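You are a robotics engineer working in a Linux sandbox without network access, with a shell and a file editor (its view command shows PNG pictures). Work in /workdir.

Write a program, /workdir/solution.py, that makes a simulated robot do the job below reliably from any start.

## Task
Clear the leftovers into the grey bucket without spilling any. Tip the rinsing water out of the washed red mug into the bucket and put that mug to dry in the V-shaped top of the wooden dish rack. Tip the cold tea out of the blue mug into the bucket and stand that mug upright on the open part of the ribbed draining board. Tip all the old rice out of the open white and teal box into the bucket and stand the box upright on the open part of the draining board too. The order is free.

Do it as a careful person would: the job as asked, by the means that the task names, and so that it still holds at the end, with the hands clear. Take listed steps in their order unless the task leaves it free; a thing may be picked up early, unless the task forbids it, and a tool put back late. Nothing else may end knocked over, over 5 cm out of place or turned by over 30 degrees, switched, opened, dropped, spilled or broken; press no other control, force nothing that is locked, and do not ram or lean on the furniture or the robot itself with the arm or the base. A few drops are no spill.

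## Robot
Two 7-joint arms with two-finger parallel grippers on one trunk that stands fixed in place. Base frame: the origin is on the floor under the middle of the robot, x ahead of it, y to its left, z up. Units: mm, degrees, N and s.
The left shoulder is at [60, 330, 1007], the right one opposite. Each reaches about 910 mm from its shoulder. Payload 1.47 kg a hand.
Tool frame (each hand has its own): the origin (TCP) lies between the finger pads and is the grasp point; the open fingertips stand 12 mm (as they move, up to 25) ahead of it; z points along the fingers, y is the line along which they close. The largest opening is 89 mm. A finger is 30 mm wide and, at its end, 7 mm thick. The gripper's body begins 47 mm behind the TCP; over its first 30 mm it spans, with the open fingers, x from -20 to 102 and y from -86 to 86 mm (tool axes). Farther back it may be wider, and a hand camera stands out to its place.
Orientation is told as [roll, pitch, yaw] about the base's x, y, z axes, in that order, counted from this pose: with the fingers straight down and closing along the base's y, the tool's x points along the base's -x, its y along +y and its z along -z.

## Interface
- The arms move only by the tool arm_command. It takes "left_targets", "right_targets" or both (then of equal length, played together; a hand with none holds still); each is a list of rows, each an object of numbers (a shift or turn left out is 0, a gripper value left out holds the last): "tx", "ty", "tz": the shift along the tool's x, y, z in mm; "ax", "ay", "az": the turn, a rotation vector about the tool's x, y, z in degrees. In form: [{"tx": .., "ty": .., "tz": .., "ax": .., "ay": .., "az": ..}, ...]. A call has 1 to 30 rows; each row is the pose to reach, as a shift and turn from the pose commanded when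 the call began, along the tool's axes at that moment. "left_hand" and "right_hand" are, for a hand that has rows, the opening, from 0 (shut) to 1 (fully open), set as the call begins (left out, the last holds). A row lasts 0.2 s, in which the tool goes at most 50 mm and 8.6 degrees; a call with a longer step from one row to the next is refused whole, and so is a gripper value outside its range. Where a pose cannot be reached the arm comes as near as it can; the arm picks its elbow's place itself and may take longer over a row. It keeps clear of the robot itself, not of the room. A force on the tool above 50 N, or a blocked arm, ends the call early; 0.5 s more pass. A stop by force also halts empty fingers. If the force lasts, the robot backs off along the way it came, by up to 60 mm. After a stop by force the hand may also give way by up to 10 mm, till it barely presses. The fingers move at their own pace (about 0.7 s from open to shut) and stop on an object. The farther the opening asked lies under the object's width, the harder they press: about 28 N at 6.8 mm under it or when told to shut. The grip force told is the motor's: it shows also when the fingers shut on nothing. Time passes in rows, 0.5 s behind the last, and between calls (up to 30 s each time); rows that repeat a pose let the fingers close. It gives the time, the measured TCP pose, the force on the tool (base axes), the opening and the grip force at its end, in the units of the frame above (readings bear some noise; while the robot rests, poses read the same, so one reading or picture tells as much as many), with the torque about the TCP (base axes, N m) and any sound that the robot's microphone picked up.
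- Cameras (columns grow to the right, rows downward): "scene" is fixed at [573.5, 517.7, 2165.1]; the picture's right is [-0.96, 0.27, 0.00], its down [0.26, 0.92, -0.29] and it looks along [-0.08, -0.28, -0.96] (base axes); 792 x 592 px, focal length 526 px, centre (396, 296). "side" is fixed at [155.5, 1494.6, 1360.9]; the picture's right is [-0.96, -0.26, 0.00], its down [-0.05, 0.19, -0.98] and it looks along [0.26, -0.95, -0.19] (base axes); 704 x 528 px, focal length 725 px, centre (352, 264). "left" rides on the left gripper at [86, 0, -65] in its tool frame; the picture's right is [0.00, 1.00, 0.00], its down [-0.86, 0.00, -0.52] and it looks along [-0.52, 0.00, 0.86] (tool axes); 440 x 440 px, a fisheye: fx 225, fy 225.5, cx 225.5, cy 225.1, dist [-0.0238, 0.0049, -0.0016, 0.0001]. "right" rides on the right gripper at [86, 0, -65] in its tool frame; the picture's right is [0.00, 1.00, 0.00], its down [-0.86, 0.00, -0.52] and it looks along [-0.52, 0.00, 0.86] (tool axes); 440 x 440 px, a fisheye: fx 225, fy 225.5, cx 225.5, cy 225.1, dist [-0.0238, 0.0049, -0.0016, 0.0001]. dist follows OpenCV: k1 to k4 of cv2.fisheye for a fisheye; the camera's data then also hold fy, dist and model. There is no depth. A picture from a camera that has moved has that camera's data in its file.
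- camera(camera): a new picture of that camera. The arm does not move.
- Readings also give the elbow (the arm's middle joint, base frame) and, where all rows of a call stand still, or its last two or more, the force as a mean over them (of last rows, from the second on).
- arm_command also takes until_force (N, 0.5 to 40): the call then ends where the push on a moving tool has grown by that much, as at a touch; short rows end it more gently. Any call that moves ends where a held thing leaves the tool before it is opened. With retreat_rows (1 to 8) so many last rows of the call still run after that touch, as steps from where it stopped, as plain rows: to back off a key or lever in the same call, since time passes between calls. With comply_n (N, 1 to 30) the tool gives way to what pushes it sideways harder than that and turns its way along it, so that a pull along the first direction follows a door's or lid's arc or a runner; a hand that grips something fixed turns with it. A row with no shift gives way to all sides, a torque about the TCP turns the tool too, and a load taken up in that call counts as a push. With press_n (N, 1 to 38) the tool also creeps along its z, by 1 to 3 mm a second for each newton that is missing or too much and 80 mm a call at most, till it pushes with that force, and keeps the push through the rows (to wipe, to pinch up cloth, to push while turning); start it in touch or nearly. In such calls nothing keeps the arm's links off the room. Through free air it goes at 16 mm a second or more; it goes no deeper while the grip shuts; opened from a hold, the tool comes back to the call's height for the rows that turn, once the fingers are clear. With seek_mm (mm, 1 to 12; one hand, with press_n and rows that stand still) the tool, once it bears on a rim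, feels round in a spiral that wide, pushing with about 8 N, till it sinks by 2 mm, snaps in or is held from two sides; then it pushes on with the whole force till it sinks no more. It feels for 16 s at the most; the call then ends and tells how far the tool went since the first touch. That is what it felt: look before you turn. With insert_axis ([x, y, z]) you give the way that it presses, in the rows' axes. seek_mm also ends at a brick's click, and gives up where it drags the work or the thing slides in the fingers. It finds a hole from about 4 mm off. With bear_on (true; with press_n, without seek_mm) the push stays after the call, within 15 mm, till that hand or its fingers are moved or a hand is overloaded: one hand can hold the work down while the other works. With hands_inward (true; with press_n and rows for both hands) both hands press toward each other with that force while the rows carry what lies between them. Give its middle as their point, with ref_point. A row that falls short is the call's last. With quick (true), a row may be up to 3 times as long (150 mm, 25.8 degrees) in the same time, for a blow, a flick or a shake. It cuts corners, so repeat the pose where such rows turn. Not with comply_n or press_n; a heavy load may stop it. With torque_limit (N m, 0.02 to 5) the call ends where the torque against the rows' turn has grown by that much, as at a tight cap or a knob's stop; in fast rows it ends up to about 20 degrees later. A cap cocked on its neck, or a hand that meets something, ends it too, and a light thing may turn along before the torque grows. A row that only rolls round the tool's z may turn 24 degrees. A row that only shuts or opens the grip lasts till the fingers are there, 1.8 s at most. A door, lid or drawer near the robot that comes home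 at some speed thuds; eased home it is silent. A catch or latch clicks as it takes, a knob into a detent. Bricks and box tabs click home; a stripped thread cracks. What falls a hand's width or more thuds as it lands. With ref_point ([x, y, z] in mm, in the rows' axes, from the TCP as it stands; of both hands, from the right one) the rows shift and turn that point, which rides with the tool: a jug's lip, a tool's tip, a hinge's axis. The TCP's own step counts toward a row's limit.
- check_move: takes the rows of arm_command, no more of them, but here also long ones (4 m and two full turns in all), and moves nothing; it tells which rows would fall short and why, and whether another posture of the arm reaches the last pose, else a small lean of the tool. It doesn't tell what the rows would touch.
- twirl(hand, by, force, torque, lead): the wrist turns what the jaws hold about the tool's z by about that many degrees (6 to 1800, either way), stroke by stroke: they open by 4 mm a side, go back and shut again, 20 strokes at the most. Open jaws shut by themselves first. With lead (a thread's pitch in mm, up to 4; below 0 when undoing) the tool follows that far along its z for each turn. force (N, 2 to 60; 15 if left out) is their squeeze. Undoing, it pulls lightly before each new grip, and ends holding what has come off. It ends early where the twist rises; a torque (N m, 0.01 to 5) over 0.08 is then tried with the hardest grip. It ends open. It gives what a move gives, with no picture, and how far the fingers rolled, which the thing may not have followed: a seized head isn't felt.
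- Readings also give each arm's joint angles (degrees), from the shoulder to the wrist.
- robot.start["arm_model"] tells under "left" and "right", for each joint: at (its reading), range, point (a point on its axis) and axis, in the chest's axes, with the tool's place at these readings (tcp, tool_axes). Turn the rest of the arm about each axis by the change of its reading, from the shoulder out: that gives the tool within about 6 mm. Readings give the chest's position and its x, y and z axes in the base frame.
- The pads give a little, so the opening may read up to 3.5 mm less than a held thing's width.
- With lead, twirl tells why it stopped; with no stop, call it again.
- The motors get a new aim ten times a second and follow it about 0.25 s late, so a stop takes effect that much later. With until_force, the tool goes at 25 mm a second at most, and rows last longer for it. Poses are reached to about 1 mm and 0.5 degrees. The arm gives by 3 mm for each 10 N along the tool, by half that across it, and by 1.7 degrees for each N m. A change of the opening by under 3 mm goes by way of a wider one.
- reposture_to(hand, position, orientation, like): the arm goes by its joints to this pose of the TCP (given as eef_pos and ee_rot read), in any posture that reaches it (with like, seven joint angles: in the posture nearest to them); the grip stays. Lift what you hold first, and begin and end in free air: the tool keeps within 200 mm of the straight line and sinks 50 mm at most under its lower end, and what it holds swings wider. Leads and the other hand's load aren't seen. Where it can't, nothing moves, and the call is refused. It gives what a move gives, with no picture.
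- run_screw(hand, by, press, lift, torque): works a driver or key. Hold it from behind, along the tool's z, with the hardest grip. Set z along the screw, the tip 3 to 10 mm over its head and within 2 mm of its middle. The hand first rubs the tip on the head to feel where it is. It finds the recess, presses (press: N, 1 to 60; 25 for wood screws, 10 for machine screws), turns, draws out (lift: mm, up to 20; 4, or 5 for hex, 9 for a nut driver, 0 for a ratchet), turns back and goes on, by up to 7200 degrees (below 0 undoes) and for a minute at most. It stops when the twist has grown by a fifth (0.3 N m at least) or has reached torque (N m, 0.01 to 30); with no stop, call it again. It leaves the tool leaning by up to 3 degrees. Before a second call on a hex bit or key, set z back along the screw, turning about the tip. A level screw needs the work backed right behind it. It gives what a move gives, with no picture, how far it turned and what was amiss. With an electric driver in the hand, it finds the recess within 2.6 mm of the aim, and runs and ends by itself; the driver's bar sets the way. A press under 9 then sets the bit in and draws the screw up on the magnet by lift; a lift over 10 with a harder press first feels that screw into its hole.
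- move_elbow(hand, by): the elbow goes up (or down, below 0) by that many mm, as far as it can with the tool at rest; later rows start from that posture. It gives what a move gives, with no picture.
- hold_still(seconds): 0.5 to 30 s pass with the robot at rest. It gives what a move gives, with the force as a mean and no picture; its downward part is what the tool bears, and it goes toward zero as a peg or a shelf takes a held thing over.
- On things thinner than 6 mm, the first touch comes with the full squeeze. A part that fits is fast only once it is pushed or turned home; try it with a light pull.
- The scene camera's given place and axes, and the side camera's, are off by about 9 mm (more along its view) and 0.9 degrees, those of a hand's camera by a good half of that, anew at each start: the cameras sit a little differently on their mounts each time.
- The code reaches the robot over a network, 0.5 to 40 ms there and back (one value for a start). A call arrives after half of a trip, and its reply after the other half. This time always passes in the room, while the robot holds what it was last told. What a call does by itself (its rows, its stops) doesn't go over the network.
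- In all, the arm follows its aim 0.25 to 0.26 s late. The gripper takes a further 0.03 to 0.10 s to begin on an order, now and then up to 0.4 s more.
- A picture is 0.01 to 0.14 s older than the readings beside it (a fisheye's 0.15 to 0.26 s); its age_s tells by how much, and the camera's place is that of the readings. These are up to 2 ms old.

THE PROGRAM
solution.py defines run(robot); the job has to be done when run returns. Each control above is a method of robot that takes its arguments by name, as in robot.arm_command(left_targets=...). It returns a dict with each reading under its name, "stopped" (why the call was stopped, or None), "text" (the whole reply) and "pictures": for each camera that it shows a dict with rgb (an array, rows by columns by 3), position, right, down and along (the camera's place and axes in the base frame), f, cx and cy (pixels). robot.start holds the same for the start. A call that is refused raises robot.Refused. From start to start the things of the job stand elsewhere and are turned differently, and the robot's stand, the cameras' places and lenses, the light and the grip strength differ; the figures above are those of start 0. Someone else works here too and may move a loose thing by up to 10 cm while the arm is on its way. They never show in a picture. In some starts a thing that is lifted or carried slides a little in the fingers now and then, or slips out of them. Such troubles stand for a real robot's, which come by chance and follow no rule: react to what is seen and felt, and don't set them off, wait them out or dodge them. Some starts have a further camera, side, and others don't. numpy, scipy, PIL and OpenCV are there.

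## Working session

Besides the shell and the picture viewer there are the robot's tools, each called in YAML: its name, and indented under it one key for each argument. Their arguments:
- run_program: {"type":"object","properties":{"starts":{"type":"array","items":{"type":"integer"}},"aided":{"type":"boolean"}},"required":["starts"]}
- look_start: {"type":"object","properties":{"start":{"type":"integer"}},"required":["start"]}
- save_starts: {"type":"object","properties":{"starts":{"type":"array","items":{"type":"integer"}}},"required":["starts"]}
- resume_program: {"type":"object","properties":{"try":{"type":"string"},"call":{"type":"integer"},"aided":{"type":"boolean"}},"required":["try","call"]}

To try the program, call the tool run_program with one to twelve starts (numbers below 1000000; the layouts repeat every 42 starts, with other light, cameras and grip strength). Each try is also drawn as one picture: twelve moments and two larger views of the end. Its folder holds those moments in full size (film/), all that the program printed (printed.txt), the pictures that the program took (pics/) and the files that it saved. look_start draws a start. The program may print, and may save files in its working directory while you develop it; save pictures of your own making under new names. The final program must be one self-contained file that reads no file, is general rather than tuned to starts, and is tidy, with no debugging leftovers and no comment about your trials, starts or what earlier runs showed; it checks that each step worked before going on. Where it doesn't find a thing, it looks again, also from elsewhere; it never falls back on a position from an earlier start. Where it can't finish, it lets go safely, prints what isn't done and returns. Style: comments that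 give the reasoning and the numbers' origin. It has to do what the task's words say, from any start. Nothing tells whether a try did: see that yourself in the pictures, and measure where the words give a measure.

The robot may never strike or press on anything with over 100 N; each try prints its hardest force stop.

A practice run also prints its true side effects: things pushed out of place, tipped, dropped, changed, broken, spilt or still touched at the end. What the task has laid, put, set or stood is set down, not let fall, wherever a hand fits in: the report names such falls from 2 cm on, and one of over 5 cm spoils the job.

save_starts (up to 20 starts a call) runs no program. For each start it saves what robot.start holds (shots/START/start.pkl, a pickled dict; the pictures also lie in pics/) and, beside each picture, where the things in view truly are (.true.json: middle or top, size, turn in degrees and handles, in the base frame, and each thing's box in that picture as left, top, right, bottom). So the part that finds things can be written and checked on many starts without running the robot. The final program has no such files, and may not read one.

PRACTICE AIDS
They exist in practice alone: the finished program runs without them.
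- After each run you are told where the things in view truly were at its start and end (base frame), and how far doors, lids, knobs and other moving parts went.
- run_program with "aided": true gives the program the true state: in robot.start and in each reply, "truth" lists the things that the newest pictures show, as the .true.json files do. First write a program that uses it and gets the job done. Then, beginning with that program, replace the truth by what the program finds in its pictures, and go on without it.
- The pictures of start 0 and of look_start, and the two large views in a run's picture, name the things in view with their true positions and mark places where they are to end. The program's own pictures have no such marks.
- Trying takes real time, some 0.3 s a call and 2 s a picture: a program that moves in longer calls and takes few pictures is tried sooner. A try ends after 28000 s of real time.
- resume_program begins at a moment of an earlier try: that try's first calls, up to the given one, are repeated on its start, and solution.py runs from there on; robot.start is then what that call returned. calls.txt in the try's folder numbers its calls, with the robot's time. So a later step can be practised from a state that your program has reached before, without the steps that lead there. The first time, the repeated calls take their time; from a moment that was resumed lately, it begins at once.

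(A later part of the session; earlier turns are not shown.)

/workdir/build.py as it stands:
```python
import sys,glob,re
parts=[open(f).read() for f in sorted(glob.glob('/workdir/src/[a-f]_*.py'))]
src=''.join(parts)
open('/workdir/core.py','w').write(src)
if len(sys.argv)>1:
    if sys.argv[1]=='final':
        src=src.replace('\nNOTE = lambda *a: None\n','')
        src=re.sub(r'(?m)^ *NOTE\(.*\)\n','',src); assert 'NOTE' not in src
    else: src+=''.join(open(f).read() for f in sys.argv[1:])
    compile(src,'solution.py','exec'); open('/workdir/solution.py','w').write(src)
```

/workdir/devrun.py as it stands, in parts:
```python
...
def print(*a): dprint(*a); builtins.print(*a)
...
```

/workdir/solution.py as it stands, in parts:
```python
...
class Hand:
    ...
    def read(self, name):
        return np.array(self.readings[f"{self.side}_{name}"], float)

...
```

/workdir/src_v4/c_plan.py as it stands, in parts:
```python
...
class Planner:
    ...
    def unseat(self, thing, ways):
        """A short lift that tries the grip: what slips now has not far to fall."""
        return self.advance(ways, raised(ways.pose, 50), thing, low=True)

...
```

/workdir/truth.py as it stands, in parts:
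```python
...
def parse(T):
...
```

```bash
cd /workdir && sed -n '/^class Room/,/^def hinged/p' solution.py; grep -n -i "trial\|start [0-9]\|earlier\|run [0-9]\|debug\|todo" solution.py
```

```text
class Room:
    """What has been found so far, and how far any point is from it."""

    def __init__(self, things):
        self.things = things
        self.sink = self.bucket = self.rack = None

    def counter_distance(self, points):
        """The worktop is L-shaped; the sink's rim stands 9 mm above it."""
        p = self.sink.inward(points)
        return corner_distance(np.minimum(-55 - p[..., 0], 255 - p[..., 1]), p[..., 2] - 9)

    def rack_distance(self, points):
        """Seen along its V the rack is five boards, 24 mm thick: the near wing and its leg, the
        far wing and its leg, and the cup shelf. Their front ends differ a little."""
        p = self.rack.inward(points)
        boards = (((0, 124), (132, 235), -188), ((0, 135), (-130, 5), -188), ((0, 124), (-138, 277), -204),
                  ((0, 135), (128, 5), -204), ((95, 35), (178, 77), -182))
        return np.min([corner_distance(rod_distance(p[..., 1:], a, b) - 12,
                                       np.maximum(front - p[..., 0], p[..., 0] - 208))
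                       for a, b, front in boards], 0)

    def thing_distance(self, thing, points):
        p = thing.place.inward(points)
        if not thing.is_mug:
            return block_distance(p, (-BOX_LENGTH / 2, -BOX_WIDTH / 2, 0),
                                  (BOX_LENGTH / 2, BOX_WIDTH / 2, BOX_HEIGHT))
        return np.minimum(post_distance(p, 0, 0, MUG_RADIUS, MUG_HEIGHT),
                          block_distance(p, (0, -7, 20), (HANDLE_REACH, 7, 88)))

    def distance(self, points, skip=()):
        """To all but the worktop and what is named in skip. The fittings and the things along
        the wall are placed from the sink's corner, as triangulated in calibrated pictures."""
        p = self.sink.inward(points)
        found = [
            548 - p[..., 0], p[..., 1] + 1045,                          # the two walls
            block_distance(p, (440, -330, 400), (560, 900, 1000)),      # utensils on the wall
            post_distance(p, 428, -478, 24, 310),                       # tap: column,
            post_distance(p, 430, -408, 36, 168),                       # lever
            rod_distance(p, (428, -478, 285), (377, -305, 297)) - 33,   # and swan neck
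            post_distance(p, 445, 78, 78, 250),                         # crock of utensils,
            rod_distance(p, (460, 50, 130), (480, -55, 225)) - 48,      # with spatulas leaning out
            post_distance(p, 470, 175, 32, 215),                        # pepper mill
            post_distance(p, 383, 255, 48, 230),                        # washing-up liquid
            post_distance(p, 286, 310, 42, 180),                        # soap
            block_distance(p, (485, 0, 0), (560, 900, 330)),            # chopping board
            block_distance(p, (350, 305, 0), (560, 900, 290)),          # spray bottle and roll
            block_distance(p, (20, 350, 0), (560, 900, 80)),            # dishes
            post_distance(points, -140, 0, 45, 1500),                   # the robot's own mast
            block_distance(points, (-170, -110, 1430), (20, 110, 1600)),  # and head
            post_distance(points, self.bucket.x, self.bucket.y, BUCKET_RADIUS + 14, BUCKET_RIM_Z)]
        if "rack" not in skip:
            found.append(self.rack_distance(points))
        found += [self.thing_distance(thing, points) for thing in self.things
                  if thing.place is not None and thing.name not in skip]
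        return np.min(found, 0)


class Arm:
    """Kinematics from robot.start["arm_model"], for many postures (in degrees) at once."""

    def __init__(self, start, hand):
        model = start["arm_model"][hand]
        chest, axes = np.array(start["chest position"]), np.array(start["chest axes"])
        self.low, self.high = np.array(model["range"], float).T
        self.pivots = np.array(model["point"]) @ axes + chest
        self.axes = np.array(model["axis"]) @ axes
        self.axes /= np.linalg.norm(self.axes, axis=1, keepdims=True)
        self.tcp = np.array(model["tcp"]) @ axes + chest
        self.tool = (np.array(model["tool_axes"]) @ axes).T
        # Keep the model as it is with all joints at zero, where the balls are given.
        tcp, tool, pivots, axes, _ = self.forward(-np.array([model["at"]]))
        self.tcp, self.tool, self.pivots, self.axes = tcp[0], tool[0], pivots[0], axes[0]
        self.shoulder = self.pivots[0]
        self.links = self.shoulder + LINK_BALLS[:, 1:4] * (1, -1 if hand == "left" else 1, 1)

    def forward(self, q):
        """The tool's place and axes, the joints' pivots and axes, and each link's frame."""
        frame, shift = np.tile(np.eye(3), (len(q), 1, 1)), np.zeros((len(q), 3))
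        pivots, axes, frames = [], [], []
        for pivot, axis, angle in zip(self.pivots, self.axes, q.T):
            pivots.append(frame @ pivot + shift)
            axes.append(frame @ axis)
            frame = frame @ turn(axis, angle)
            shift = pivots[-1] - frame @ pivot
            frames.append((frame, shift))
        return (frame @ self.tcp + shift, frame @ self.tool,
                np.stack(pivots, 1), np.stack(axes, 1), frames)

    def solve(self, q, pose, rounds):
        """Least joint motion toward the poses, which is how the arm itself follows rows.
        Gives the postures, the miss in mm and how far each is from being singular."""
        goal = tool_axes(pose)
        for count in range(rounds + 1):
            tcp, tool, pivots, axes, _ = self.forward(q)
            twist = Rotation.from_matrix(goal @ tool.transpose(0, 2, 1)).as_rotvec()
            # A radian counts as much as 300 mm, the length of a link.
            error = np.hstack([(pose[:, :3] - tcp) / 300, twist])
            size = np.linalg.norm(error, axis=1, keepdims=True)
            jacobian = np.concatenate([np.cross(axes, tcp[:, None] - pivots) / 300, axes], 2)
            gram = jacobian.transpose(0, 2, 1) @ jacobian
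            if count == rounds:
                return q, size[:, 0] * 300, np.sqrt(np.abs(np.linalg.eigvalsh(gram)[:, 0]))
            error = error / np.maximum(size / 0.5, 1)
            step = jacobian @ np.linalg.solve(gram + 4e-4 * np.eye(6), error[..., None])
            q = np.clip(q + np.degrees(step[..., 0]), self.low, self.high)

    def droop(self, q):
        """By how many mm the elbow rises for each degree that the joints move while the tool
        stays. The arm likes its elbow high and gives up a posture with a droop of over 1.2."""
        tcp, _, pivots, axes, frames = self.forward(q)
        frame, shift = frames[2]
        rise = np.cross(axes, (frame @ self.links[ELBOW] + shift)[:, None] - pivots)[..., 2]
        jacobian = np.concatenate([np.cross(axes, tcp[:, None] - pivots) / 300, axes], 2)
        idle = np.linalg.svd(jacobian)[0][..., -1]
        return np.radians(np.abs((rise * idle)[:, :3].sum(1)))

    def balls(self, q):
        """Centres and radii of the balls of the links and of the hand, and the tool's pose."""
        tcp, tool, _, _, frames = self.forward(q)
        links = np.stack([frames[link][0] @ ball + frames[link][1]
                          for link, ball in zip(LINK_BALLS[:, 0].astype(int), self.links)], 1)
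        hand = HAND_BALLS[:, :3] @ tool.transpose(0, 2, 1) + tcp[:, None]
        return np.concatenate([links, hand], 1), np.r_[LINK_BALLS[:, 4], HAND_BALLS[:, 3]], tcp, tool


# --------------------------------------------------------------------------------------
# Planning: many candidate motions are played through at once, and the roomiest is taken
# --------------------------------------------------------------------------------------

STANDOFF = 95.0       # the hand looks from this far back along the fingers before it takes
LEAST_GAP = 4.0       # mm that every ball keeps from the room; 40 and more count as ample
CARRY_Z = BUCKET_RIM_Z + 40     # the foot of a carried thing clears the bucket and the mugs
MOST_DROOP = 1.0      # see Arm.droop
MOVING = ("take", "unseat", "hoist", "shift", "stand")
RACK_LEAN = 44.0      # the hand fits between the wings of the V at this lean, and little more
BEAM = 400            # candidates kept from one step of a plan to the next


class Candidates:
    """Motions being planned. Each has its waypoints, the first and the latest posture, its
    worst margin so far (0 to 1), a cost, and a hold: lean and roll of the hand, how far the
    TCP is short of the thing's axis, its height over the thing's foot, and the thing's
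    heading counted from the hand's."""

    def __init__(self, q, pose, hold):
        self.first, self.q, self.path, self.hold = q, q, pose[:, None], hold
        self.margin, self.cost = np.ones(len(q)), np.zeros(len(q))
        self.label = np.arange(len(q))

    def __len__(self):
        return len(self.q)

    def __getitem__(self, index):
        part = copy.copy(self)
        part.__dict__ = {key: value[index].copy() for key, value in self.__dict__.items()}
        return part

    @property
    def pose(self):
        return self.path[:, -1].copy()

    @property
    def merit(self):
        return self.margin - self.cost

    def best(self, count=1, each=None):
        """The best ones. With each, they stay varied, as what is awkward now may be the only way
        later: the holds and the elbow's sides take turns, and so do the labels, so many at a time."""
        def rank(kinds):
            return np.tril(kinds[:, None] == kinds).sum(1)
        order = np.argsort(-self.merit, kind="stable")
        if each and len(order) > count:
            kinds = np.column_stack([self.hold, np.round(self.q[:, 2] / 50)])
            kinds = np.unique(kinds[order], axis=0, return_inverse=True)[1].ravel()
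            order = order[np.argsort(rank(kinds), kind="stable")]
            order = order[np.argsort((rank(self.label[order]) - 1) // each, kind="stable")]
        return self[order[:count]]

    def branch(self, options):
        """Every candidate with every option; the options come back column by column."""
        return (self[np.repeat(np.arange(len(self)), len(options))],
                np.tile(options, (len(self), 1)).T)


@dataclass
class Plan:
    """The chosen motion: the posture it begins in, the hold, and each stage's waypoints."""
    posture: np.ndarray
    hold: np.ndarray
    merit: float
    stages: dict


def holding_pose(foot, heading, hold):
    """Pose of the hand when the held thing stands upright on foot."""
    point = foot - level(heading) * hold[:, 2:3] + Z * hold[:, 3:4]
    return np.column_stack([point, heading, hold[:, :2]])


def in_hand(points, hold):
    """A held thing's points in the tool frame."""
    pose = holding_pose(np.zeros(3), np.zeros(len(hold)), hold)
    return (points @ turn(Z, hold[:, 4]).transpose(0, 2, 1) - pose[:, None, :3]) @ tool_axes(pose)


def backed_off(pose, distance):
    pose = pose.copy()
    pose[..., :3] -= distance * tool_axes(pose)[..., 2]
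    return pose


def raised(pose, distance):
    pose = pose.copy()
    pose[..., 2] += distance
    return pose


def hinged(pose, hold, share):
601:        improved by trial, trading the way's length against coming within 50 mm of anything."""
1056:            trials = peaks[:, None] + scale * around
1057:            scores = rate_poses(shape, views, *pose_of(np.vstack(trials)), slack * steps[:2].max())
1060:            peaks, scores = trials[each, pick], scores[each, pick]
```

```bash
cd /workdir && python3 - <<'E'
def sub(f,a,b):
    s=open(f).read(); assert s.count(a)==1,(f,a,s.count(a)); open(f,'w').write(s.replace(a,b))
sub('src/c_plan.py','"""A short lift that tries the grip: what slips now has not far to fall."""','"""A short lift, so that the hold is checked before the thing goes any higher."""')
sub('src/c_plan.py','improved by trial, trading','improved at random, trading')
import glob
for f in sorted(glob.glob('src/[b-f]_*.py')):
    s=open(f).read(); open(f,'w').write('\n\n'+s.strip('\n')+'\n')
s=open('src/a_head.py').read(); open('src/a_head.py','w').write(s.strip('\n')+'\n')
E
python3 build.py final && python3 - <<'E'
import ast,re,builtins
s=open('/workdir/solution.py').read(); t=ast.parse(s)
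print('long',[i for i,l in enumerate(s.split('\n')) if len(l)>110],'3blank',len(re.findall(r'\n{4,}',s)))
names=[n.id for n in ast.walk(t) if isinstance(n,ast.Name) and isinstance(n.ctx,ast.Load)]+[n.attr for n in ast.walk(t) if isinstance(n,ast.Attribute)]
defs=[n.name for n in ast.walk(t) if isinstance(n,(ast.FunctionDef,ast.ClassDef))]+[n.id for b in t.body if isinstance(b,ast.Assign) for n in ast.walk(b) if isinstance(n,ast.Name) and isinstance(n.ctx,ast.Store)]
print('unused',[d for d in defs if d not in names and f'"{d}"' not in s and not d.startswith('__')])
stored={n.id for n in ast.walk(t) if isinstance(n,ast.Name) and isinstance(n.ctx,ast.Store)}|{a.arg for a in ast.walk(t) if isinstance(a,ast.arg)}|set(defs)|set(dir(builtins))|{'np','cv2','copy','contextlib','dataclass','Rotation','why'}
print('undefined',{n.id for n in ast.walk(t) if isinstance(n,ast.Name)}-stored)
E
sed -n '/^def find_mug/,/^def find_box/p' solution.py; cp solution.py final_v1.py; md5sum solution.py
```

```text
long [] 3blank 0
unused ['run']
undefined set()
def find_mug(thing, views, middle, half):
    """Rim and outline tell a mug, and the glaze on its wall or its handle tells which one."""
    shape, found = mug_shape(thing.colour), []
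    for place, score in zip(*search(shape, views, middle, half, 7)):
        place.yaw, handle = handle_heading(thing.colour, views, place)
        pose = np.eye(3)[None], place.point[None]
        glaze = handle + sum(view.match(shape[:1], *pose, 0)[0][0] for view in views)
        found.append((score + 0.1 * min(glaze, 1), place, score, glaze, handle))
    _, place, score, glaze, handle = max(found, key=lambda one: one[0])
    mouth = [Probes(np.vstack([ring(radius, MUG_HEIGHT, 12) for radius in (12, 26)]), colour=thing.colour)]
    if rate_poses(mouth, views, np.eye(3)[None], place.point[None], 0)[0] > 0.3:
        # Glaze where the mouth should be: the mug has fallen on its side.
        return None
    if handle < 0.08:
        # A hidden handle is where it was, unless the mug has been moved.
        if thing.place is None or place.apart(thing.place) > 10:
            return None
        place.yaw = thing.place.yaw
    return place if score > LEAST_AGREEMENT["mug"] * proof_needed(thing, place) and glaze > 0.25 else None


def find_box(thing, views, middle, half):
d325cacc651b87e86fd99c62a890b920  solution.py
```

run_program:
  starts: [32,33,34,35,36,37,38,39,40,41]

```text
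start 32: the program ran to its end; ended at 152 s after 104 calls; force stops 0; side effects: none; picture: runs/024_start32/film.png
truly, at the start (base frame, mm): mug middle [606.0, -99.0, 952.0], turned 0.0 degrees; bucket middle [597.0, 191.0, 869.0], turned -90.0 degrees; dish rack top [674.0, -379.0, 1056.0], turned 94.0 degrees; mug middle [352.0, 650.0, 951.0], turned -173.0 degrees; fragrant rice box middle [470.0, 602.0, 989.0], turned -72.0 degrees; tap spout middle [764.0, 40.0, 1160.0], turned to -0.0 degrees (shut 0.0, open 40.0); bucket handle middle [465.0, 191.0, 975.0], turned to 93.0 degrees (shut 93.0, open -93.0); tap lever middle [781.0, 59.0, 1010.0], turned to 0.0 degrees (shut 0.0, open 30.0); tap heat collar middle [781.0, 28.0, 975.0], turned to 0.0 degrees (shut 0.0, open 70.0); dish rack middle [674.0, -371.0, 1049.0], turned 94.0 degrees
truly, at the end (base frame, mm): mug middle [606.0, -99.0, 952.0], turned 0.0 degrees; bucket middle [597.0, 191.0, 869.0], turned -90.0 degrees; dish rack top [674.0, -379.0, 1056.0], turned 94.0 degrees; mug middle [352.0, 650.0, 951.0], turned -173.0 degrees; draining board top [595.0, -115.0, 905.0], turned -90.0 degrees; fragrant rice box middle [470.0, 602.0, 989.0], turned -72.0 degrees; dish rack middle [674.0, -371.0, 1049.0], turned 94.0 degrees; dish rack wing middle [670.0, -390.0, 1040.0], turned to -0.0 degrees (shut 72.0, open 0.0)
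truly, parts that move: tap spout turns from 0 (shut) to 40 (open) degrees: -0 at the start, -0 to -0 on the way, -0 at the end; bucket handle turns from 93 (shut) to -93 (open) degrees: 93 at the start, 93 to 93 on the way, 93 at the end; tap lever turns from 0 (shut) to 30 (open) degrees: 0 at the start, 0 to 0 on the way, 0 at the end; tap heat collar turns from 0 (shut) to 70 (open) degrees: 0 at the start, 0 to 0 on the way, 0 at the end; dish rack wing turns from 72 (shut) to 0 (open) degrees: -0 at the start, -0 to -0 on the way, -0 at the end; soap dispenser pump slides from 0 (shut) to 13 (open) mm: -0 at the start, -0 to -0 on the way, -0 at the end
The sink, the bucket or the rack was not found.
The red mug is not emptied.
The blue mug is not emptied.
The rice box is not emptied.

start 33: the program ran to its end; ended at 482 s after 212 calls; force stops 0; side effects: none; picture: runs/024_start33/film.png
truly, at the start (base frame, mm): mug middle [524.0, -101.0, 951.0], turned 106.0 degrees; bucket middle [497.0, 141.0, 869.0], turned -90.0 degrees; dish rack top [571.0, -461.0, 1056.0], turned -90.0 degrees; mug middle [324.0, 513.0, 951.0], turned -70.0 degrees; draining board top [495.0, -165.0, 905.0], turned -90.0 degrees; fragrant rice box middle [483.0, 537.0, 989.0], turned 52.0 degrees; tap spout middle [664.0, -10.0, 1160.0], turned to -0.0 degrees (shut 0.0, open 40.0); bucket handle middle [364.0, 141.0, 975.0], turned to 93.0 degrees (shut 93.0, open -93.0); tap lever middle [681.0, 9.0, 1010.0], turned to 0.0 degrees (shut 0.0, open 30.0); tap heat collar middle [681.0, -22.0, 975.0], turned to 0.0 degrees (shut 0.0, open 70.0); cup shelf middle [579.0, -318.0, 965.0], turned to -0.0 degrees (shut 85.0, open 0.0)
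truly, at the end (base frame, mm): mug middle [495.0, -462.0, 1109.0], turned -90.0 degrees; bucket middle [497.0, 141.0, 869.0], turned -90.0 degrees; dish rack top [567.0, -460.0, 1056.0], turned -90.0 degrees; mug middle [578.0, -190.0, 952.0], turned -30.0 degrees; draining board top [495.0, -165.0, 905.0], turned -90.0 degrees; fragrant rice box middle [437.0, -151.0, 989.0], turned -75.0 degrees; dish rack wing middle [571.0, -450.0, 1040.0], turned to -0.0 degrees (shut 72.0, open 0.0); dish rack middle [566.0, -468.0, 1049.0], turned -90.0 degrees; cup shelf middle [575.0, -317.0, 965.0], turned to -0.0 degrees (shut 85.0, open 0.0); bucket handle middle [365.0, 141.0, 975.0], turned to 93.0 degrees (shut 93.0, open -93.0); teaspoon middle [400.0, 685.0, 911.0], turned 5.0 degrees
truly, parts that move: tap spout turns from 0 (shut) to 40 (open) degrees: -0 at the start, -0 to -0 on the way, -0 at the end; bucket handle turns from 93 (shut) to -93 (open) degrees: 93 at the start, 93 to 93 on the way, 93 at the end; tap lever turns from 0 (shut) to 30 (open) degrees: 0 at the start, 0 to 0 on the way, 0 at the end; tap heat collar turns from 0 (shut) to 70 (open) degrees: 0 at the start, 0 to 0 on the way, 0 at the end; cup shelf turns from 85 (shut) to 0 (open) degrees: -0 at the start, -0 to -0 on the way, -0 at the end; soap dispenser pump slides from 0 (shut) to 13 (open) mm: -0 at the start, -0 to -0 on the way, -0 at the end; dish rack wing turns from 72 (shut) to 0 (open) degrees: -0 at the start, -0 to -0 on the way, -0 at the end; pepper mill head turns from 0 (shut) to 360 (open) degrees: -0 at the start, -0 to -0 on the way, -0 at the end
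The red mug has moved in the fingers.
The red mug has moved in the fingers.
The red mug has moved in the fingers.
The red mug is emptied and in its place.
The blue mug is emptied and in its place.
The rice box is emptied and in its place.

start 34: the program ran to its end; ended at 479 s after 216 calls; force stops 0; side effects: none; picture: runs/024_start34/film.png
truly, at the start (base frame, mm): mug middle [543.0, -120.0, 952.0], turned 34.0 degrees; bucket middle [497.0, 141.0, 869.0], turned -90.0 degrees; dish rack top [571.0, -461.0, 1056.0], turned -90.0 degrees; mug middle [261.0, 459.0, 951.0], turned -132.0 degrees; draining board top [495.0, -165.0, 905.0], turned -90.0 degrees; fragrant rice box middle [498.0, 580.0, 989.0], turned 17.0 degrees; bucket handle middle [364.0, 141.0, 975.0], turned to 93.0 degrees (shut 93.0, open -93.0); tap spout middle [664.0, -10.0, 1160.0], turned to -0.0 degrees (shut 0.0, open 40.0); tap lever middle [681.0, 9.0, 1010.0], turned to 0.0 degrees (shut 0.0, open 30.0)
truly, at the end (base frame, mm): mug middle [487.0, -463.0, 1109.0], turned -90.0 degrees; bucket middle [497.0, 141.0, 869.0], turned -90.0 degrees; dish rack top [571.0, -461.0, 1056.0], turned -90.0 degrees; mug middle [555.0, -164.0, 952.0], turned 115.0 degrees; draining board top [495.0, -165.0, 905.0], turned -90.0 degrees; fragrant rice box middle [436.0, -155.0, 989.0], turned -75.0 degrees; dish rack wing middle [575.0, -451.0, 1040.0], turned to -0.0 degrees (shut 72.0, open 0.0); dish rack middle [571.0, -469.0, 1049.0], turned -90.0 degrees; cup shelf middle [579.0, -318.0, 965.0], turned to -0.0 degrees (shut 85.0, open 0.0); bucket handle middle [365.0, 141.0, 975.0], turned to 93.0 degrees (shut 93.0, open -93.0); teaspoon middle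 [400.0, 685.0, 911.0], turned 5.0 degrees
truly, parts that move: bucket handle turns from 93 (shut) to -93 (open) degrees: 93 at the start, 93 to 93 on the way, 93 at the end; tap spout turns from 0 (shut) to 40 (open) degrees: -0 at the start, -0 to -0 on the way, -0 at the end; tap lever turns from 0 (shut) to 30 (open) degrees: 0 at the start, 0 to 0 on the way, 0 at the end; soap dispenser pump slides from 0 (shut) to 13 (open) mm: -0 at the start, -0 to -0 on the way, -0 at the end; pepper mill head turns from 0 (shut) to 360 (open) degrees: -0 at the start, -0 to -0 on the way, -0 at the end; tap heat collar turns from 0 (shut) to 70 (open) degrees: 0 at the start, 0 to 0 on the way, 0 at the end; cup shelf turns from 85 (shut) to 0 (open) degrees: -0 at the start, -0 to -0 on the way, -0 at the end; dish rack wing turns from 72 (shut) to 0 (open) degrees: -0 at the start, -0 to -0 on the way, -0 at the end
The red mug has moved in the fingers.
The red mug has moved in the fingers.
The red mug is emptied and in its place.
The blue mug is emptied and in its place.
The rice box is emptied and in its place.

start 35: the program ran to its end; ended at 454 s after 205 calls; force stops 0; side effects: dish rack shelf was changed; picture: runs/024_start35/film.png
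truly, at the start (base frame, mm): mug middle [573.0, -273.0, 953.0], turned -114.0 degrees; bucket middle [497.0, 91.0, 869.0], turned -90.0 degrees; dish rack top [571.0, -511.0, 1056.0], turned -90.0 degrees; mug middle [333.0, 501.0, 951.0], turned 6.0 degrees; draining board top [495.0, -215.0, 905.0], turned -90.0 degrees; fragrant rice box middle [501.0, 474.0, 989.0], turned -158.0 degrees; bucket handle middle [364.0, 91.0, 975.0], turned to 93.0 degrees (shut 93.0, open -93.0); tap spout middle [664.0, -60.0, 1160.0], turned to -0.0 degrees (shut 0.0, open 40.0); tap lever middle [681.0, -41.0, 1010.0], turned to 0.0 degrees (shut 0.0, open 30.0)
truly, at the end (base frame, mm): mug middle [493.0, -506.0, 1111.0], turned -72.0 degrees; bucket middle [497.0, 91.0, 869.0], turned -90.0 degrees; dish rack top [571.0, -511.0, 1056.0], turned -90.0 degrees; mug middle [577.0, -240.0, 952.0], turned -17.0 degrees; draining board top [495.0, -215.0, 905.0], turned -90.0 degrees; fragrant rice box middle [445.0, -204.0, 989.0], turned 105.0 degrees; cup shelf middle [579.0, -372.0, 973.0], turned to 9.0 degrees (shut 85.0, open 0.0); teaspoon middle [400.0, 635.0, 911.0], turned 5.0 degrees; dish rack wing middle [576.0, -501.0, 1040.0], turned to -0.0 degrees (shut 72.0, open 0.0); soap dispenser pump middle [540.0, 680.0, 1062.0], slid to -0.0 (shut 0.0, open 13.0); dish rack middle [571.0, -519.0, 1049.0], turned -90.0 degrees
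truly, parts that move: bucket handle turns from 93 (shut) to -93 (open) degrees: 93 at the start, 93 to 93 on the way, 93 at the end; tap spout turns from 0 (shut) to 40 (open) degrees: -0 at the start, -0 to -0 on the way, -0 at the end; tap lever turns from 0 (shut) to 30 (open) degrees: 0 at the start, 0 to 0 on the way, 0 at the end; soap dispenser pump slides from 0 (shut) to 13 (open) mm: -0 at the start, -0 to -0 on the way, -0 at the end; pepper mill head turns from 0 (shut) to 360 (open) degrees: -0 at the start, -0 to -0 on the way, -0 at the end; tap heat collar turns from 0 (shut) to 70 (open) degrees: 0 at the start, 0 to 0 on the way, 0 at the end; cup shelf turns from 85 (shut) to 0 (open) degrees: 0.2 at the start, 0.2 to 9.2 on the way, 9 at the end; dish rack wing turns from 72 (shut) to 0 (open) degrees: -0 at the start, -0 to -0 on the way, -0 at the end
The red mug has moved in the fingers.
The rice box has moved in the fingers.
The red mug is emptied and in its place.
The blue mug is emptied and in its place.
The rice box is emptied and in its place.

start 36: the program ran to its end; ended at 405 s after 185 calls; force stops 0; side effects: none; picture: runs/024_start36/film.png
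truly, at the start (base frame, mm): mug middle [564.0, -207.0, 952.0], turned 142.0 degrees; bucket middle [597.0, 91.0, 869.0], turned -90.0 degrees; dish rack top [566.0, -463.0, 1059.0], turned -100.0 degrees; mug middle [444.0, 464.0, 951.0], turned -124.0 degrees; draining board top [595.0, -215.0, 905.0], turned -90.0 degrees; fragrant rice box middle [597.0, 512.0, 989.0], turned -131.0 degrees; bucket handle middle [465.0, 91.0, 975.0], turned to 93.0 degrees (shut 93.0, open -93.0)
truly, at the end (base frame, mm): mug middle [491.0, -435.0, 1112.0], turned 76.0 degrees; bucket middle [597.0, 91.0, 869.0], turned -90.0 degrees; dish rack top [566.0, -463.0, 1059.0], turned -100.0 degrees; mug middle [648.0, -190.0, 952.0], turned 136.0 degrees; draining board top [595.0, -215.0, 905.0], turned -90.0 degrees; fragrant rice box middle [548.0, -202.0, 989.0], turned 135.0 degrees; dish rack middle [564.0, -471.0, 1052.0], turned -100.0 degrees; dish rack wing middle [572.0, -454.0, 1043.0], turned to -0.0 degrees (shut 72.0, open 0.0); cup shelf middle [597.0, -323.0, 968.0], turned to -0.0 degrees (shut 85.0, open 0.0)
truly, parts that move: bucket handle turns from 93 (shut) to -93 (open) degrees: 93 at the start, 93 to 93 on the way, 93 at the end; soap dispenser pump slides from 0 (shut) to 13 (open) mm: -0 at the start, -0 to -0 on the way, -0 at the end; tap spout turns from 0 (shut) to 40 (open) degrees: -0 at the start, -0 to -0 on the way, -0 at the end; cup shelf turns from 85 (shut) to 0 (open) degrees: -0 at the start, -0 to -0 on the way, -0 at the end; dish rack wing turns from 72 (shut) to 0 (open) degrees: -0 at the start, -0 to -0 on the way, -0 at the end; tap lever turns from 0 (shut) to 30 (open) degrees: 0 at the start, 0 to 0 on the way,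 0 at the end; tap heat collar turns from 0 (shut) to 70 (open) degrees: 0 at the start, 0 to 0 on the way, 0 at the end; pepper mill head turns from 0 (shut) to 360 (open) degrees: -0 at the start, -0 to -0 on the way, -0 at the end
The red mug is emptied and in its place.
The blue mug is emptied and in its place.
The rice box is emptied and in its place.

start 37: the program ran to its end; ended at 147 s after 104 calls; force stops 0; side effects: none; picture: runs/024_start37/film.png
truly, at the start (base frame, mm): mug middle [582.0, -152.0, 952.0], turned -49.0 degrees; bucket middle [547.0, 141.0, 869.0], turned -90.0 degrees; dish rack top [619.0, -421.0, 1056.0], turned 91.0 degrees; mug middle [383.0, 541.0, 951.0], turned -83.0 degrees; draining board top [545.0, -165.0, 905.0], turned -90.0 degrees; fragrant rice box middle [539.0, 580.0, 989.0], turned 79.0 degrees; dish rack wing middle [615.0, -431.0, 1040.0], turned to -0.0 degrees (shut 72.0, open 0.0); dish rack middle [619.0, -413.0, 1049.0], turned 91.0 degrees; cup shelf middle [617.0, -564.0, 965.0], turned to -0.0 degrees (shut 85.0, open 0.0); bucket handle middle [415.0, 141.0, 975.0], turned to 93.0 degrees (shut 93.0, open -93.0)
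truly, at the end (base frame, mm): mug middle [582.0, -152.0, 952.0], turned -49.0 degrees; bucket middle [547.0, 141.0, 869.0], turned -90.0 degrees; dish rack top [619.0, -421.0, 1056.0], turned 91.0 degrees; mug middle [383.0, 541.0, 951.0], turned -83.0 degrees; draining board top [545.0, -165.0, 905.0], turned -90.0 degrees; fragrant rice box middle [539.0, 580.0, 989.0], turned 79.0 degrees; dish rack middle [619.0, -413.0, 1049.0], turned 91.0 degrees; dish rack wing middle [615.0, -431.0, 1040.0], turned to -0.0 degrees (shut 72.0, open 0.0)
truly, parts that move: dish rack wing turns from 72 (shut) to 0 (open) degrees: -0 at the start, -0 to -0 on the way, -0 at the end; cup shelf turns from 85 (shut) to 0 (open) degrees: -0 at the start, -0 to -0 on the way, -0 at the end; bucket handle turns from 93 (shut) to -93 (open) degrees: 93 at the start, 93 to 93 on the way, 93 at the end; soap dispenser pump slides from 0 (shut) to 13 (open) mm: -0 at the start, -0 to -0 on the way, -0 at the end; tap spout turns from 0 (shut) to 40 (open) degrees: -0 at the start, -0 to -0 on the way, -0 at the end; tap lever turns from 0 (shut) to 30 (open) degrees: 0 at the start, 0 to 0 on the way, 0 at the end; tap heat collar turns from 0 (shut) to 70 (open) degrees: 0 at the start, 0 to 0 on the way, 0 at the end; pepper mill head turns from 0 (shut) to 360 (open) degrees: -0 at the start, -0 to -0 on the way, -0 at the end
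The sink, the bucket or the rack was not found.
The red mug is not emptied.
The blue mug is not emptied.
The rice box is not emptied.

start 38: the program ran to its end; ended at 405 s after 182 calls; force stops 0; side effects: none; picture: runs/024_start38/film.png
truly, at the start (base frame, mm): mug middle [472.0, -145.0, 952.0], turned 1.0 degrees; bucket middle [580.0, 146.0, 869.0], turned -98.0 degrees; dish rack top [621.0, -461.0, 1056.0], turned -90.0 degrees; mug middle [407.0, 524.0, 951.0], turned 50.0 degrees; draining board top [545.0, -165.0, 905.0], turned -90.0 degrees; fragrant rice box middle [559.0, 530.0, 989.0], turned -180.0 degrees; bucket handle middle [449.0, 163.0, 975.0], turned to 93.0 degrees (shut 93.0, open -93.0); tap spout middle [714.0, -10.0, 1160.0], turned to -0.0 degrees (shut 0.0, open 40.0)
truly, at the end (base frame, mm): mug middle [543.0, -443.0, 1113.0], turned 67.0 degrees; bucket middle [580.0, 146.0, 869.0], turned -98.0 degrees; dish rack top [621.0, -461.0, 1056.0], turned -90.0 degrees; mug middle [629.0, -173.0, 952.0], turned -16.0 degrees; draining board top [545.0, -165.0, 905.0], turned -90.0 degrees; fragrant rice box middle [504.0, -169.0, 990.0], turned 121.0 degrees; bucket handle middle [449.0, 163.0, 975.0], turned to 93.0 degrees (shut 93.0, open -93.0); dish rack wing middle [626.0, -451.0, 1040.0], turned to -0.0 degrees (shut 72.0, open 0.0); dish rack middle [621.0, -469.0, 1049.0], turned -90.0 degrees
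truly, parts that move: bucket handle turns from 93 (shut) to -93 (open) degrees: 93 at the start, 93 to 93 on the way, 93 at the end; tap spout turns from 0 (shut) to 40 (open) degrees: -0 at the start, -0 to -0 on the way, -0 at the end; soap dispenser pump slides from 0 (shut) to 13 (open) mm: -0 at the start, -0 to -0 on the way, -0 at the end; cup shelf turns from 85 (shut) to 0 (open) degrees: -0 at the start, -0 to -0 on the way, -0 at the end; dish rack wing turns from 72 (shut) to 0 (open) degrees: -0 at the start, -0 to -0 on the way, -0 at the end; tap lever turns from 0 (shut) to 30 (open) degrees: 0 at the start, 0 to 0 on the way, 0 at the end; tap heat collar turns from 0 (shut) to 70 (open) degrees: 0 at the start, 0 to 0 on the way, 0 at the end; pepper mill head turns from 0 (shut) to 360 (open) degrees: -0 at the start, -0 to -0 on the way, -0 at the end
The red mug is emptied and in its place.
The blue mug is emptied and in its place.
The rice box is emptied and in its place.

start 39: the program ran to its end; ended at 389 s after 173 calls; force stops 0; side effects: none; picture: runs/024_start39/film.png
truly, at the start (base frame, mm): mug middle [637.0, -109.0, 951.0], turned -143.0 degrees; bucket middle [629.0, 135.0, 869.0], turned -170.0 degrees; dish rack top [525.0, -469.0, 1052.0], turned -88.0 degrees; mug middle [407.0, 473.0, 951.0], turned 54.0 degrees; draining board top [595.0, -165.0, 905.0], turned -90.0 degrees; fragrant rice box middle [465.0, 608.0, 989.0], turned 177.0 degrees; bucket handle middle [606.0, 266.0, 975.0], turned to 93.0 degrees (shut 93.0, open -93.0); cup shelf middle [528.0, -326.0, 961.0], turned to -0.0 degrees (shut 85.0, open 0.0)
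truly, at the end (base frame, mm): mug middle [451.0, -466.0, 1108.0], turned -45.0 degrees; bucket middle [629.0, 135.0, 869.0], turned -170.0 degrees; dish rack top [525.0, -469.0, 1052.0], turned -88.0 degrees; mug middle [677.0, -189.0, 952.0], turned -31.0 degrees; draining board top [595.0, -165.0, 905.0], turned -90.0 degrees; fragrant rice box middle [534.0, -163.0, 990.0], turned 105.0 degrees; dish rack wing middle [529.0, -459.0, 1036.0], turned to -0.0 degrees (shut 72.0, open 0.0); dish rack middle [525.0, -477.0, 1045.0], turned -88.0 degrees; cup shelf middle [528.0, -326.0, 961.0], turned to -0.0 degrees (shut 85.0, open 0.0)
truly, parts that move: bucket handle turns from 93 (shut) to -93 (open) degrees: 93 at the start, 93 to 93 on the way, 93 at the end; cup shelf turns from 85 (shut) to 0 (open) degrees: -0 at the start, -0 to -0 on the way, -0 at the end; soap dispenser pump slides from 0 (shut) to 13 (open) mm: -0 at the start, -0 to -0 on the way, -0 at the end; tap spout turns from 0 (shut) to 40 (open) degrees: -0 at the start, -0 to -0 on the way, -0 at the end; dish rack wing turns from 72 (shut) to 0 (open) degrees: -0 at the start, -0 to -0 on the way, -0 at the end; tap lever turns from 0 (shut) to 30 (open) degrees: 0 at the start, 0 to 0 on the way, 0 at the end; tap heat collar turns from 0 (shut) to 70 (open) degrees: 0 at the start, 0 to 0 on the way, 0 at the end
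The red mug is emptied and in its place.
The blue mug is emptied and in its place.
The rice box is emptied and in its place.

start 40: the program ran to its end; ended at 460 s after 205 calls; force stops 0; side effects: none; picture: runs/024_start40/film.png
truly, at the start (base frame, mm): mug middle [604.0, -195.0, 952.0], turned -166.0 degrees; bucket middle [547.0, 141.0, 869.0], turned -90.0 degrees; dish rack top [627.0, -438.0, 1056.0], turned -85.0 degrees; mug middle [305.0, 463.0, 951.0], turned 32.0 degrees; draining board top [545.0, -165.0, 905.0], turned -90.0 degrees; fragrant rice box middle [519.0, 543.0, 989.0], turned 135.0 degrees; tap spout middle [714.0, -10.0, 1160.0], turned to -0.0 degrees (shut 0.0, open 40.0); bucket handle middle [414.0, 141.0, 975.0], turned to 93.0 degrees (shut 93.0, open -93.0); tap lever middle [731.0, 9.0, 1010.0], turned to 0.0 degrees (shut 0.0, open 30.0); tap heat collar middle [731.0, -22.0, 975.0], turned to 0.0 degrees (shut 0.0, open 70.0); cup shelf middle [622.0, -295.0, 965.0], turned to -0.0 degrees (shut 85.0, open 0.0)
truly, at the end (base frame, mm): mug middle [550.0, -441.0, 1111.0], turned -75.0 degrees; bucket middle [547.0, 141.0, 869.0], turned -90.0 degrees; dish rack top [627.0, -438.0, 1056.0], turned -85.0 degrees; mug middle [610.0, -147.0, 952.0], turned 104.0 degrees; draining board top [545.0, -165.0, 905.0], turned -90.0 degrees; fragrant rice box middle [486.0, -146.0, 989.0], turned 105.0 degrees; bucket handle middle [415.0, 141.0, 975.0], turned to 93.0 degrees (shut 93.0, open -93.0); dish rack wing middle [631.0, -427.0, 1040.0], turned to -0.0 degrees (shut 72.0, open 0.0); dish rack middle [628.0, -446.0, 1049.0], turned -85.0 degrees; cup shelf middle [622.0, -295.0,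 965.0], turned to -0.0 degrees (shut 85.0, open 0.0)
truly, parts that move: tap spout turns from 0 (shut) to 40 (open) degrees: -0 at the start, -0 to -0 on the way, -0 at the end; bucket handle turns from 93 (shut) to -93 (open) degrees: 93 at the start, 93 to 93 on the way, 93 at the end; tap lever turns from 0 (shut) to 30 (open) degrees: 0 at the start, 0 to 0 on the way, 0 at the end; tap heat collar turns from 0 (shut) to 70 (open) degrees: 0 at the start, 0 to 0 on the way, 0 at the end; cup shelf turns from 85 (shut) to 0 (open) degrees: -0 at the start, -0 to -0 on the way, -0 at the end; soap dispenser pump slides from 0 (shut) to 13 (open) mm: -0 at the start, -0 to -0 on the way, -0 at the end; dish rack wing turns from 72 (shut) to 0 (open) degrees: -0 at the start, -0 to -0 on the way, -0 at the end; pepper mill head turns from 0 (shut) to 360 (open) degrees: -0 at the start, -0 to -0 on the way, -0 at the end
The red mug is emptied and in its place.
The blue mug is emptied and in its place.
The rice box is emptied and in its place.

start 41: the program ran to its end; ended at 404 s after 179 calls; force stops 0; side effects: none; picture: runs/024_start41/film.png
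truly, at the start (base frame, mm): mug middle [574.0, -42.0, 951.0], turned 161.0 degrees; bucket middle [497.0, 191.0, 869.0], turned -90.0 degrees; dish rack top [571.0, -411.0, 1056.0], turned -90.0 degrees; mug middle [247.0, 590.0, 951.0], turned -1.0 degrees; draining board top [495.0, -115.0, 905.0], turned -90.0 degrees; fragrant rice box middle [482.0, 574.0, 989.0], turned 49.0 degrees; tap spout middle [664.0, 40.0, 1160.0], turned to -0.0 degrees (shut 0.0, open 40.0); bucket handle middle [365.0, 191.0, 975.0], turned to 93.0 degrees (shut 93.0, open -93.0); tap lever middle [681.0, 59.0, 1010.0], turned to 0.0 degrees (shut 0.0, open 30.0); tap heat collar middle [681.0, 28.0, 975.0], turned to 0.0 degrees (shut 0.0, open 70.0); cup shelf middle [579.0, -268.0, 965.0], turned to -0.0 degrees (shut 85.0, open 0.0); dish rack wing middle [576.0, -401.0, 1040.0], turned to -0.0 degrees (shut 72.0, open 0.0); dish rack middle [571.0, -419.0, 1049.0], turned -90.0 degrees
truly, at the end (base frame, mm): mug middle [495.0, -417.0, 1108.0], turned -90.0 degrees; bucket middle [497.0, 191.0, 869.0], turned -90.0 degrees; dish rack top [571.0, -411.0, 1056.0], turned -90.0 degrees; mug middle [577.0, -142.0, 952.0], turned -31.0 degrees; draining board top [495.0, -115.0, 905.0], turned -90.0 degrees; fragrant rice box middle [436.0, -100.0, 989.0], turned -75.0 degrees; dish rack middle [571.0, -419.0, 1049.0], turned -90.0 degrees; bucket handle middle [365.0, 191.0, 975.0], turned to 93.0 degrees (shut 93.0, open -93.0); dish rack wing middle [576.0, -401.0, 1040.0], turned to -0.0 degrees (shut 72.0, open 0.0); cup shelf middle [579.0, -268.0, 965.0], turned to -0.0 degrees (shut 85.0, open 0.0)
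truly, parts that move: tap spout turns from 0 (shut) to 40 (open) degrees: -0 at the start, -0 to -0 on the way, -0 at the end; bucket handle turns from 93 (shut) to -93 (open) degrees: 93 at the start, 93 to 93 on the way, 93 at the end; tap lever turns from 0 (shut) to 30 (open) degrees: 0 at the start, 0 to 0 on the way, 0 at the end; tap heat collar turns from 0 (shut) to 70 (open) degrees: 0 at the start, 0 to 0 on the way, 0 at the end; cup shelf turns from 85 (shut) to 0 (open) degrees: -0 at the start, -0 to -0 on the way, -0 at the end; dish rack wing turns from 72 (shut) to 0 (open) degrees: -0 at the start, -0 to -0 on the way, -0 at the end; soap dispenser pump slides from 0 (shut) to 13 (open) mm: -0 at the start, -0 to -0 on the way, -0 at the end; pepper mill head turns from 0 (shut) to 360 (open) degrees: -0 at the start, -0 to -0 on the way, -0 at the end
The red mug is emptied and in its place.
The blue mug is emptied and in its place.
The rice box is emptied and in its place.
```

save_starts:
  starts: [32,33,34,35,36,37,38,39,40,41]

```text
shots/32: start.pkl, pics/000_scene.true.json, pics/000_right.true.json, pics/000_left.true.json, pics/000_side.true.json
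shots/33: start.pkl, pics/000_scene.true.json, pics/000_right.true.json, pics/000_left.true.json, pics/000_side.true.json
shots/34: start.pkl, pics/000_scene.true.json, pics/000_right.true.json, pics/000_left.true.json, pics/000_side.true.json
shots/35: start.pkl, pics/000_scene.true.json, pics/000_right.true.json, pics/000_left.true.json, pics/000_side.true.json
shots/36: start.pkl, pics/000_scene.true.json, pics/000_right.true.json, pics/000_left.true.json, pics/000_side.true.json
shots/37: start.pkl, pics/000_scene.true.json, pics/000_right.true.json, pics/000_left.true.json, pics/000_side.true.json
shots/38: start.pkl, pics/000_scene.true.json, pics/000_right.true.json, pics/000_left.true.json, pics/000_side.true.json
shots/39: start.pkl, pics/000_scene.true.json, pics/000_right.true.json, pics/000_left.true.json, pics/000_side.true.json
shots/40: start.pkl, pics/000_scene.true.json, pics/000_right.true.json, pics/000_left.true.json, pics/000_side.true.json
shots/41: start.pkl, pics/000_scene.true.json, pics/000_right.true.json, pics/000_left.true.json, pics/000_side.true.json
```

```bash
cd /workdir; cat truth.py; ls runs/024_start35/pics | grep png | tr '\n' ' '; cat runs/024_start35/pics/016_right.json | tr -d ' \n' | cut -c1-600; echo; sed -n 44,62p runs/024_start35/calls.txt | tr '\n' ';'
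```

```text
import pickle,json,glob,numpy as np
from core import *
def things_of(s):
    seen={}
    for f in glob.glob(f'/workdir/shots/{s}/pics/*.true.json'):
        for t in json.load(open(f))['things']: seen[(t['name'],tuple(t.get('centre',t.get('top'))))]=t
    return list(seen.values())
def parse(T):
    D={}
    for t in T:
        n=t['name']
        if n=='mug':
            c=np.array(t['centre'])-19*level(t['yaw']); D['red mug' if c[1]<100 else 'blue mug']=Place(c[0],c[1],t['yaw'],t['foot_top_z'][0])
        if n=='fragrant rice box': D['rice box']=Place(*t['centre'][:2],t['yaw'])
        if n=='bucket': D['bucket']=Place(*t['centre'][:2])
        if n=='dish rack' and 'top' in t: D['rack']=Place(*t['top'][:2],t['yaw']+90-1.7)
        if n=='draining board': D['sink']=Place(t['top'][0]-243,t['top'][1]+575)
        if n=='tap spout': D['sink']=Place(t['centre'][0]-714+302,t['centre'][1]+10+410)
    return D
def room_of(D):
    things=[Thing('red mug','right','red',True,True),Thing('rice box','left','teal',False),Thing('blue mug','left','blue',True)]
    room=Room(things); room.sink,room.bucket,room.rack=D['sink'],D['bucket'],D['rack']
    for t in things: t.place=D[t.name]
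    return room
def load(s):
    st=pickle.load(open(f'/workdir/shots/{s}/start.pkl','rb')); return st,room_of(parse(things_of(s)))
000_left.png 000_right.png 000_scene.png 000_side.png 008_left.png 014_right.png 018_right.png 022_right.png 027_right.png 034_left.png 039_left.png 043_left.png 051_right.png 058_right.png 061_right.png 066_right.png 075_right.png 085_right.png 092_right.png 096_right.png 099_right.png 107_right.png 114_right.png 119_right.png 125_right.png 132_right.png 143_left.png 150_left.png 153_left.png 157_left.png 164_left.png 172_left.png 175_left.png 183_left.png 194_left.png 201_left.png 204_left.png 207_left.png 214_left.png 222_left.png 225_left.png 229_left.png 236_left.png 
44 75.3 s arm_command;45 80.5 s arm_command;46 82.3 s arm_command;47 84.1 s arm_command;48 85.2 s hold_still;49 85.2 s camera;50 88.4 s hold_still;51 88.4 s camera;52 91.5 s arm_command;53 94.0 s arm_command;54 95.1 s hold_still;55 95.1 s camera;56 98.4 s arm_command;57 103.6 s arm_command;58 105.3 s arm_command;59 108.4 s arm_command;60 109.9 s arm_command;61 111.0 s hold_still;62 111.0 s camera;cat: runs/024_start35/pics/016_right.json: No such file or directory
```

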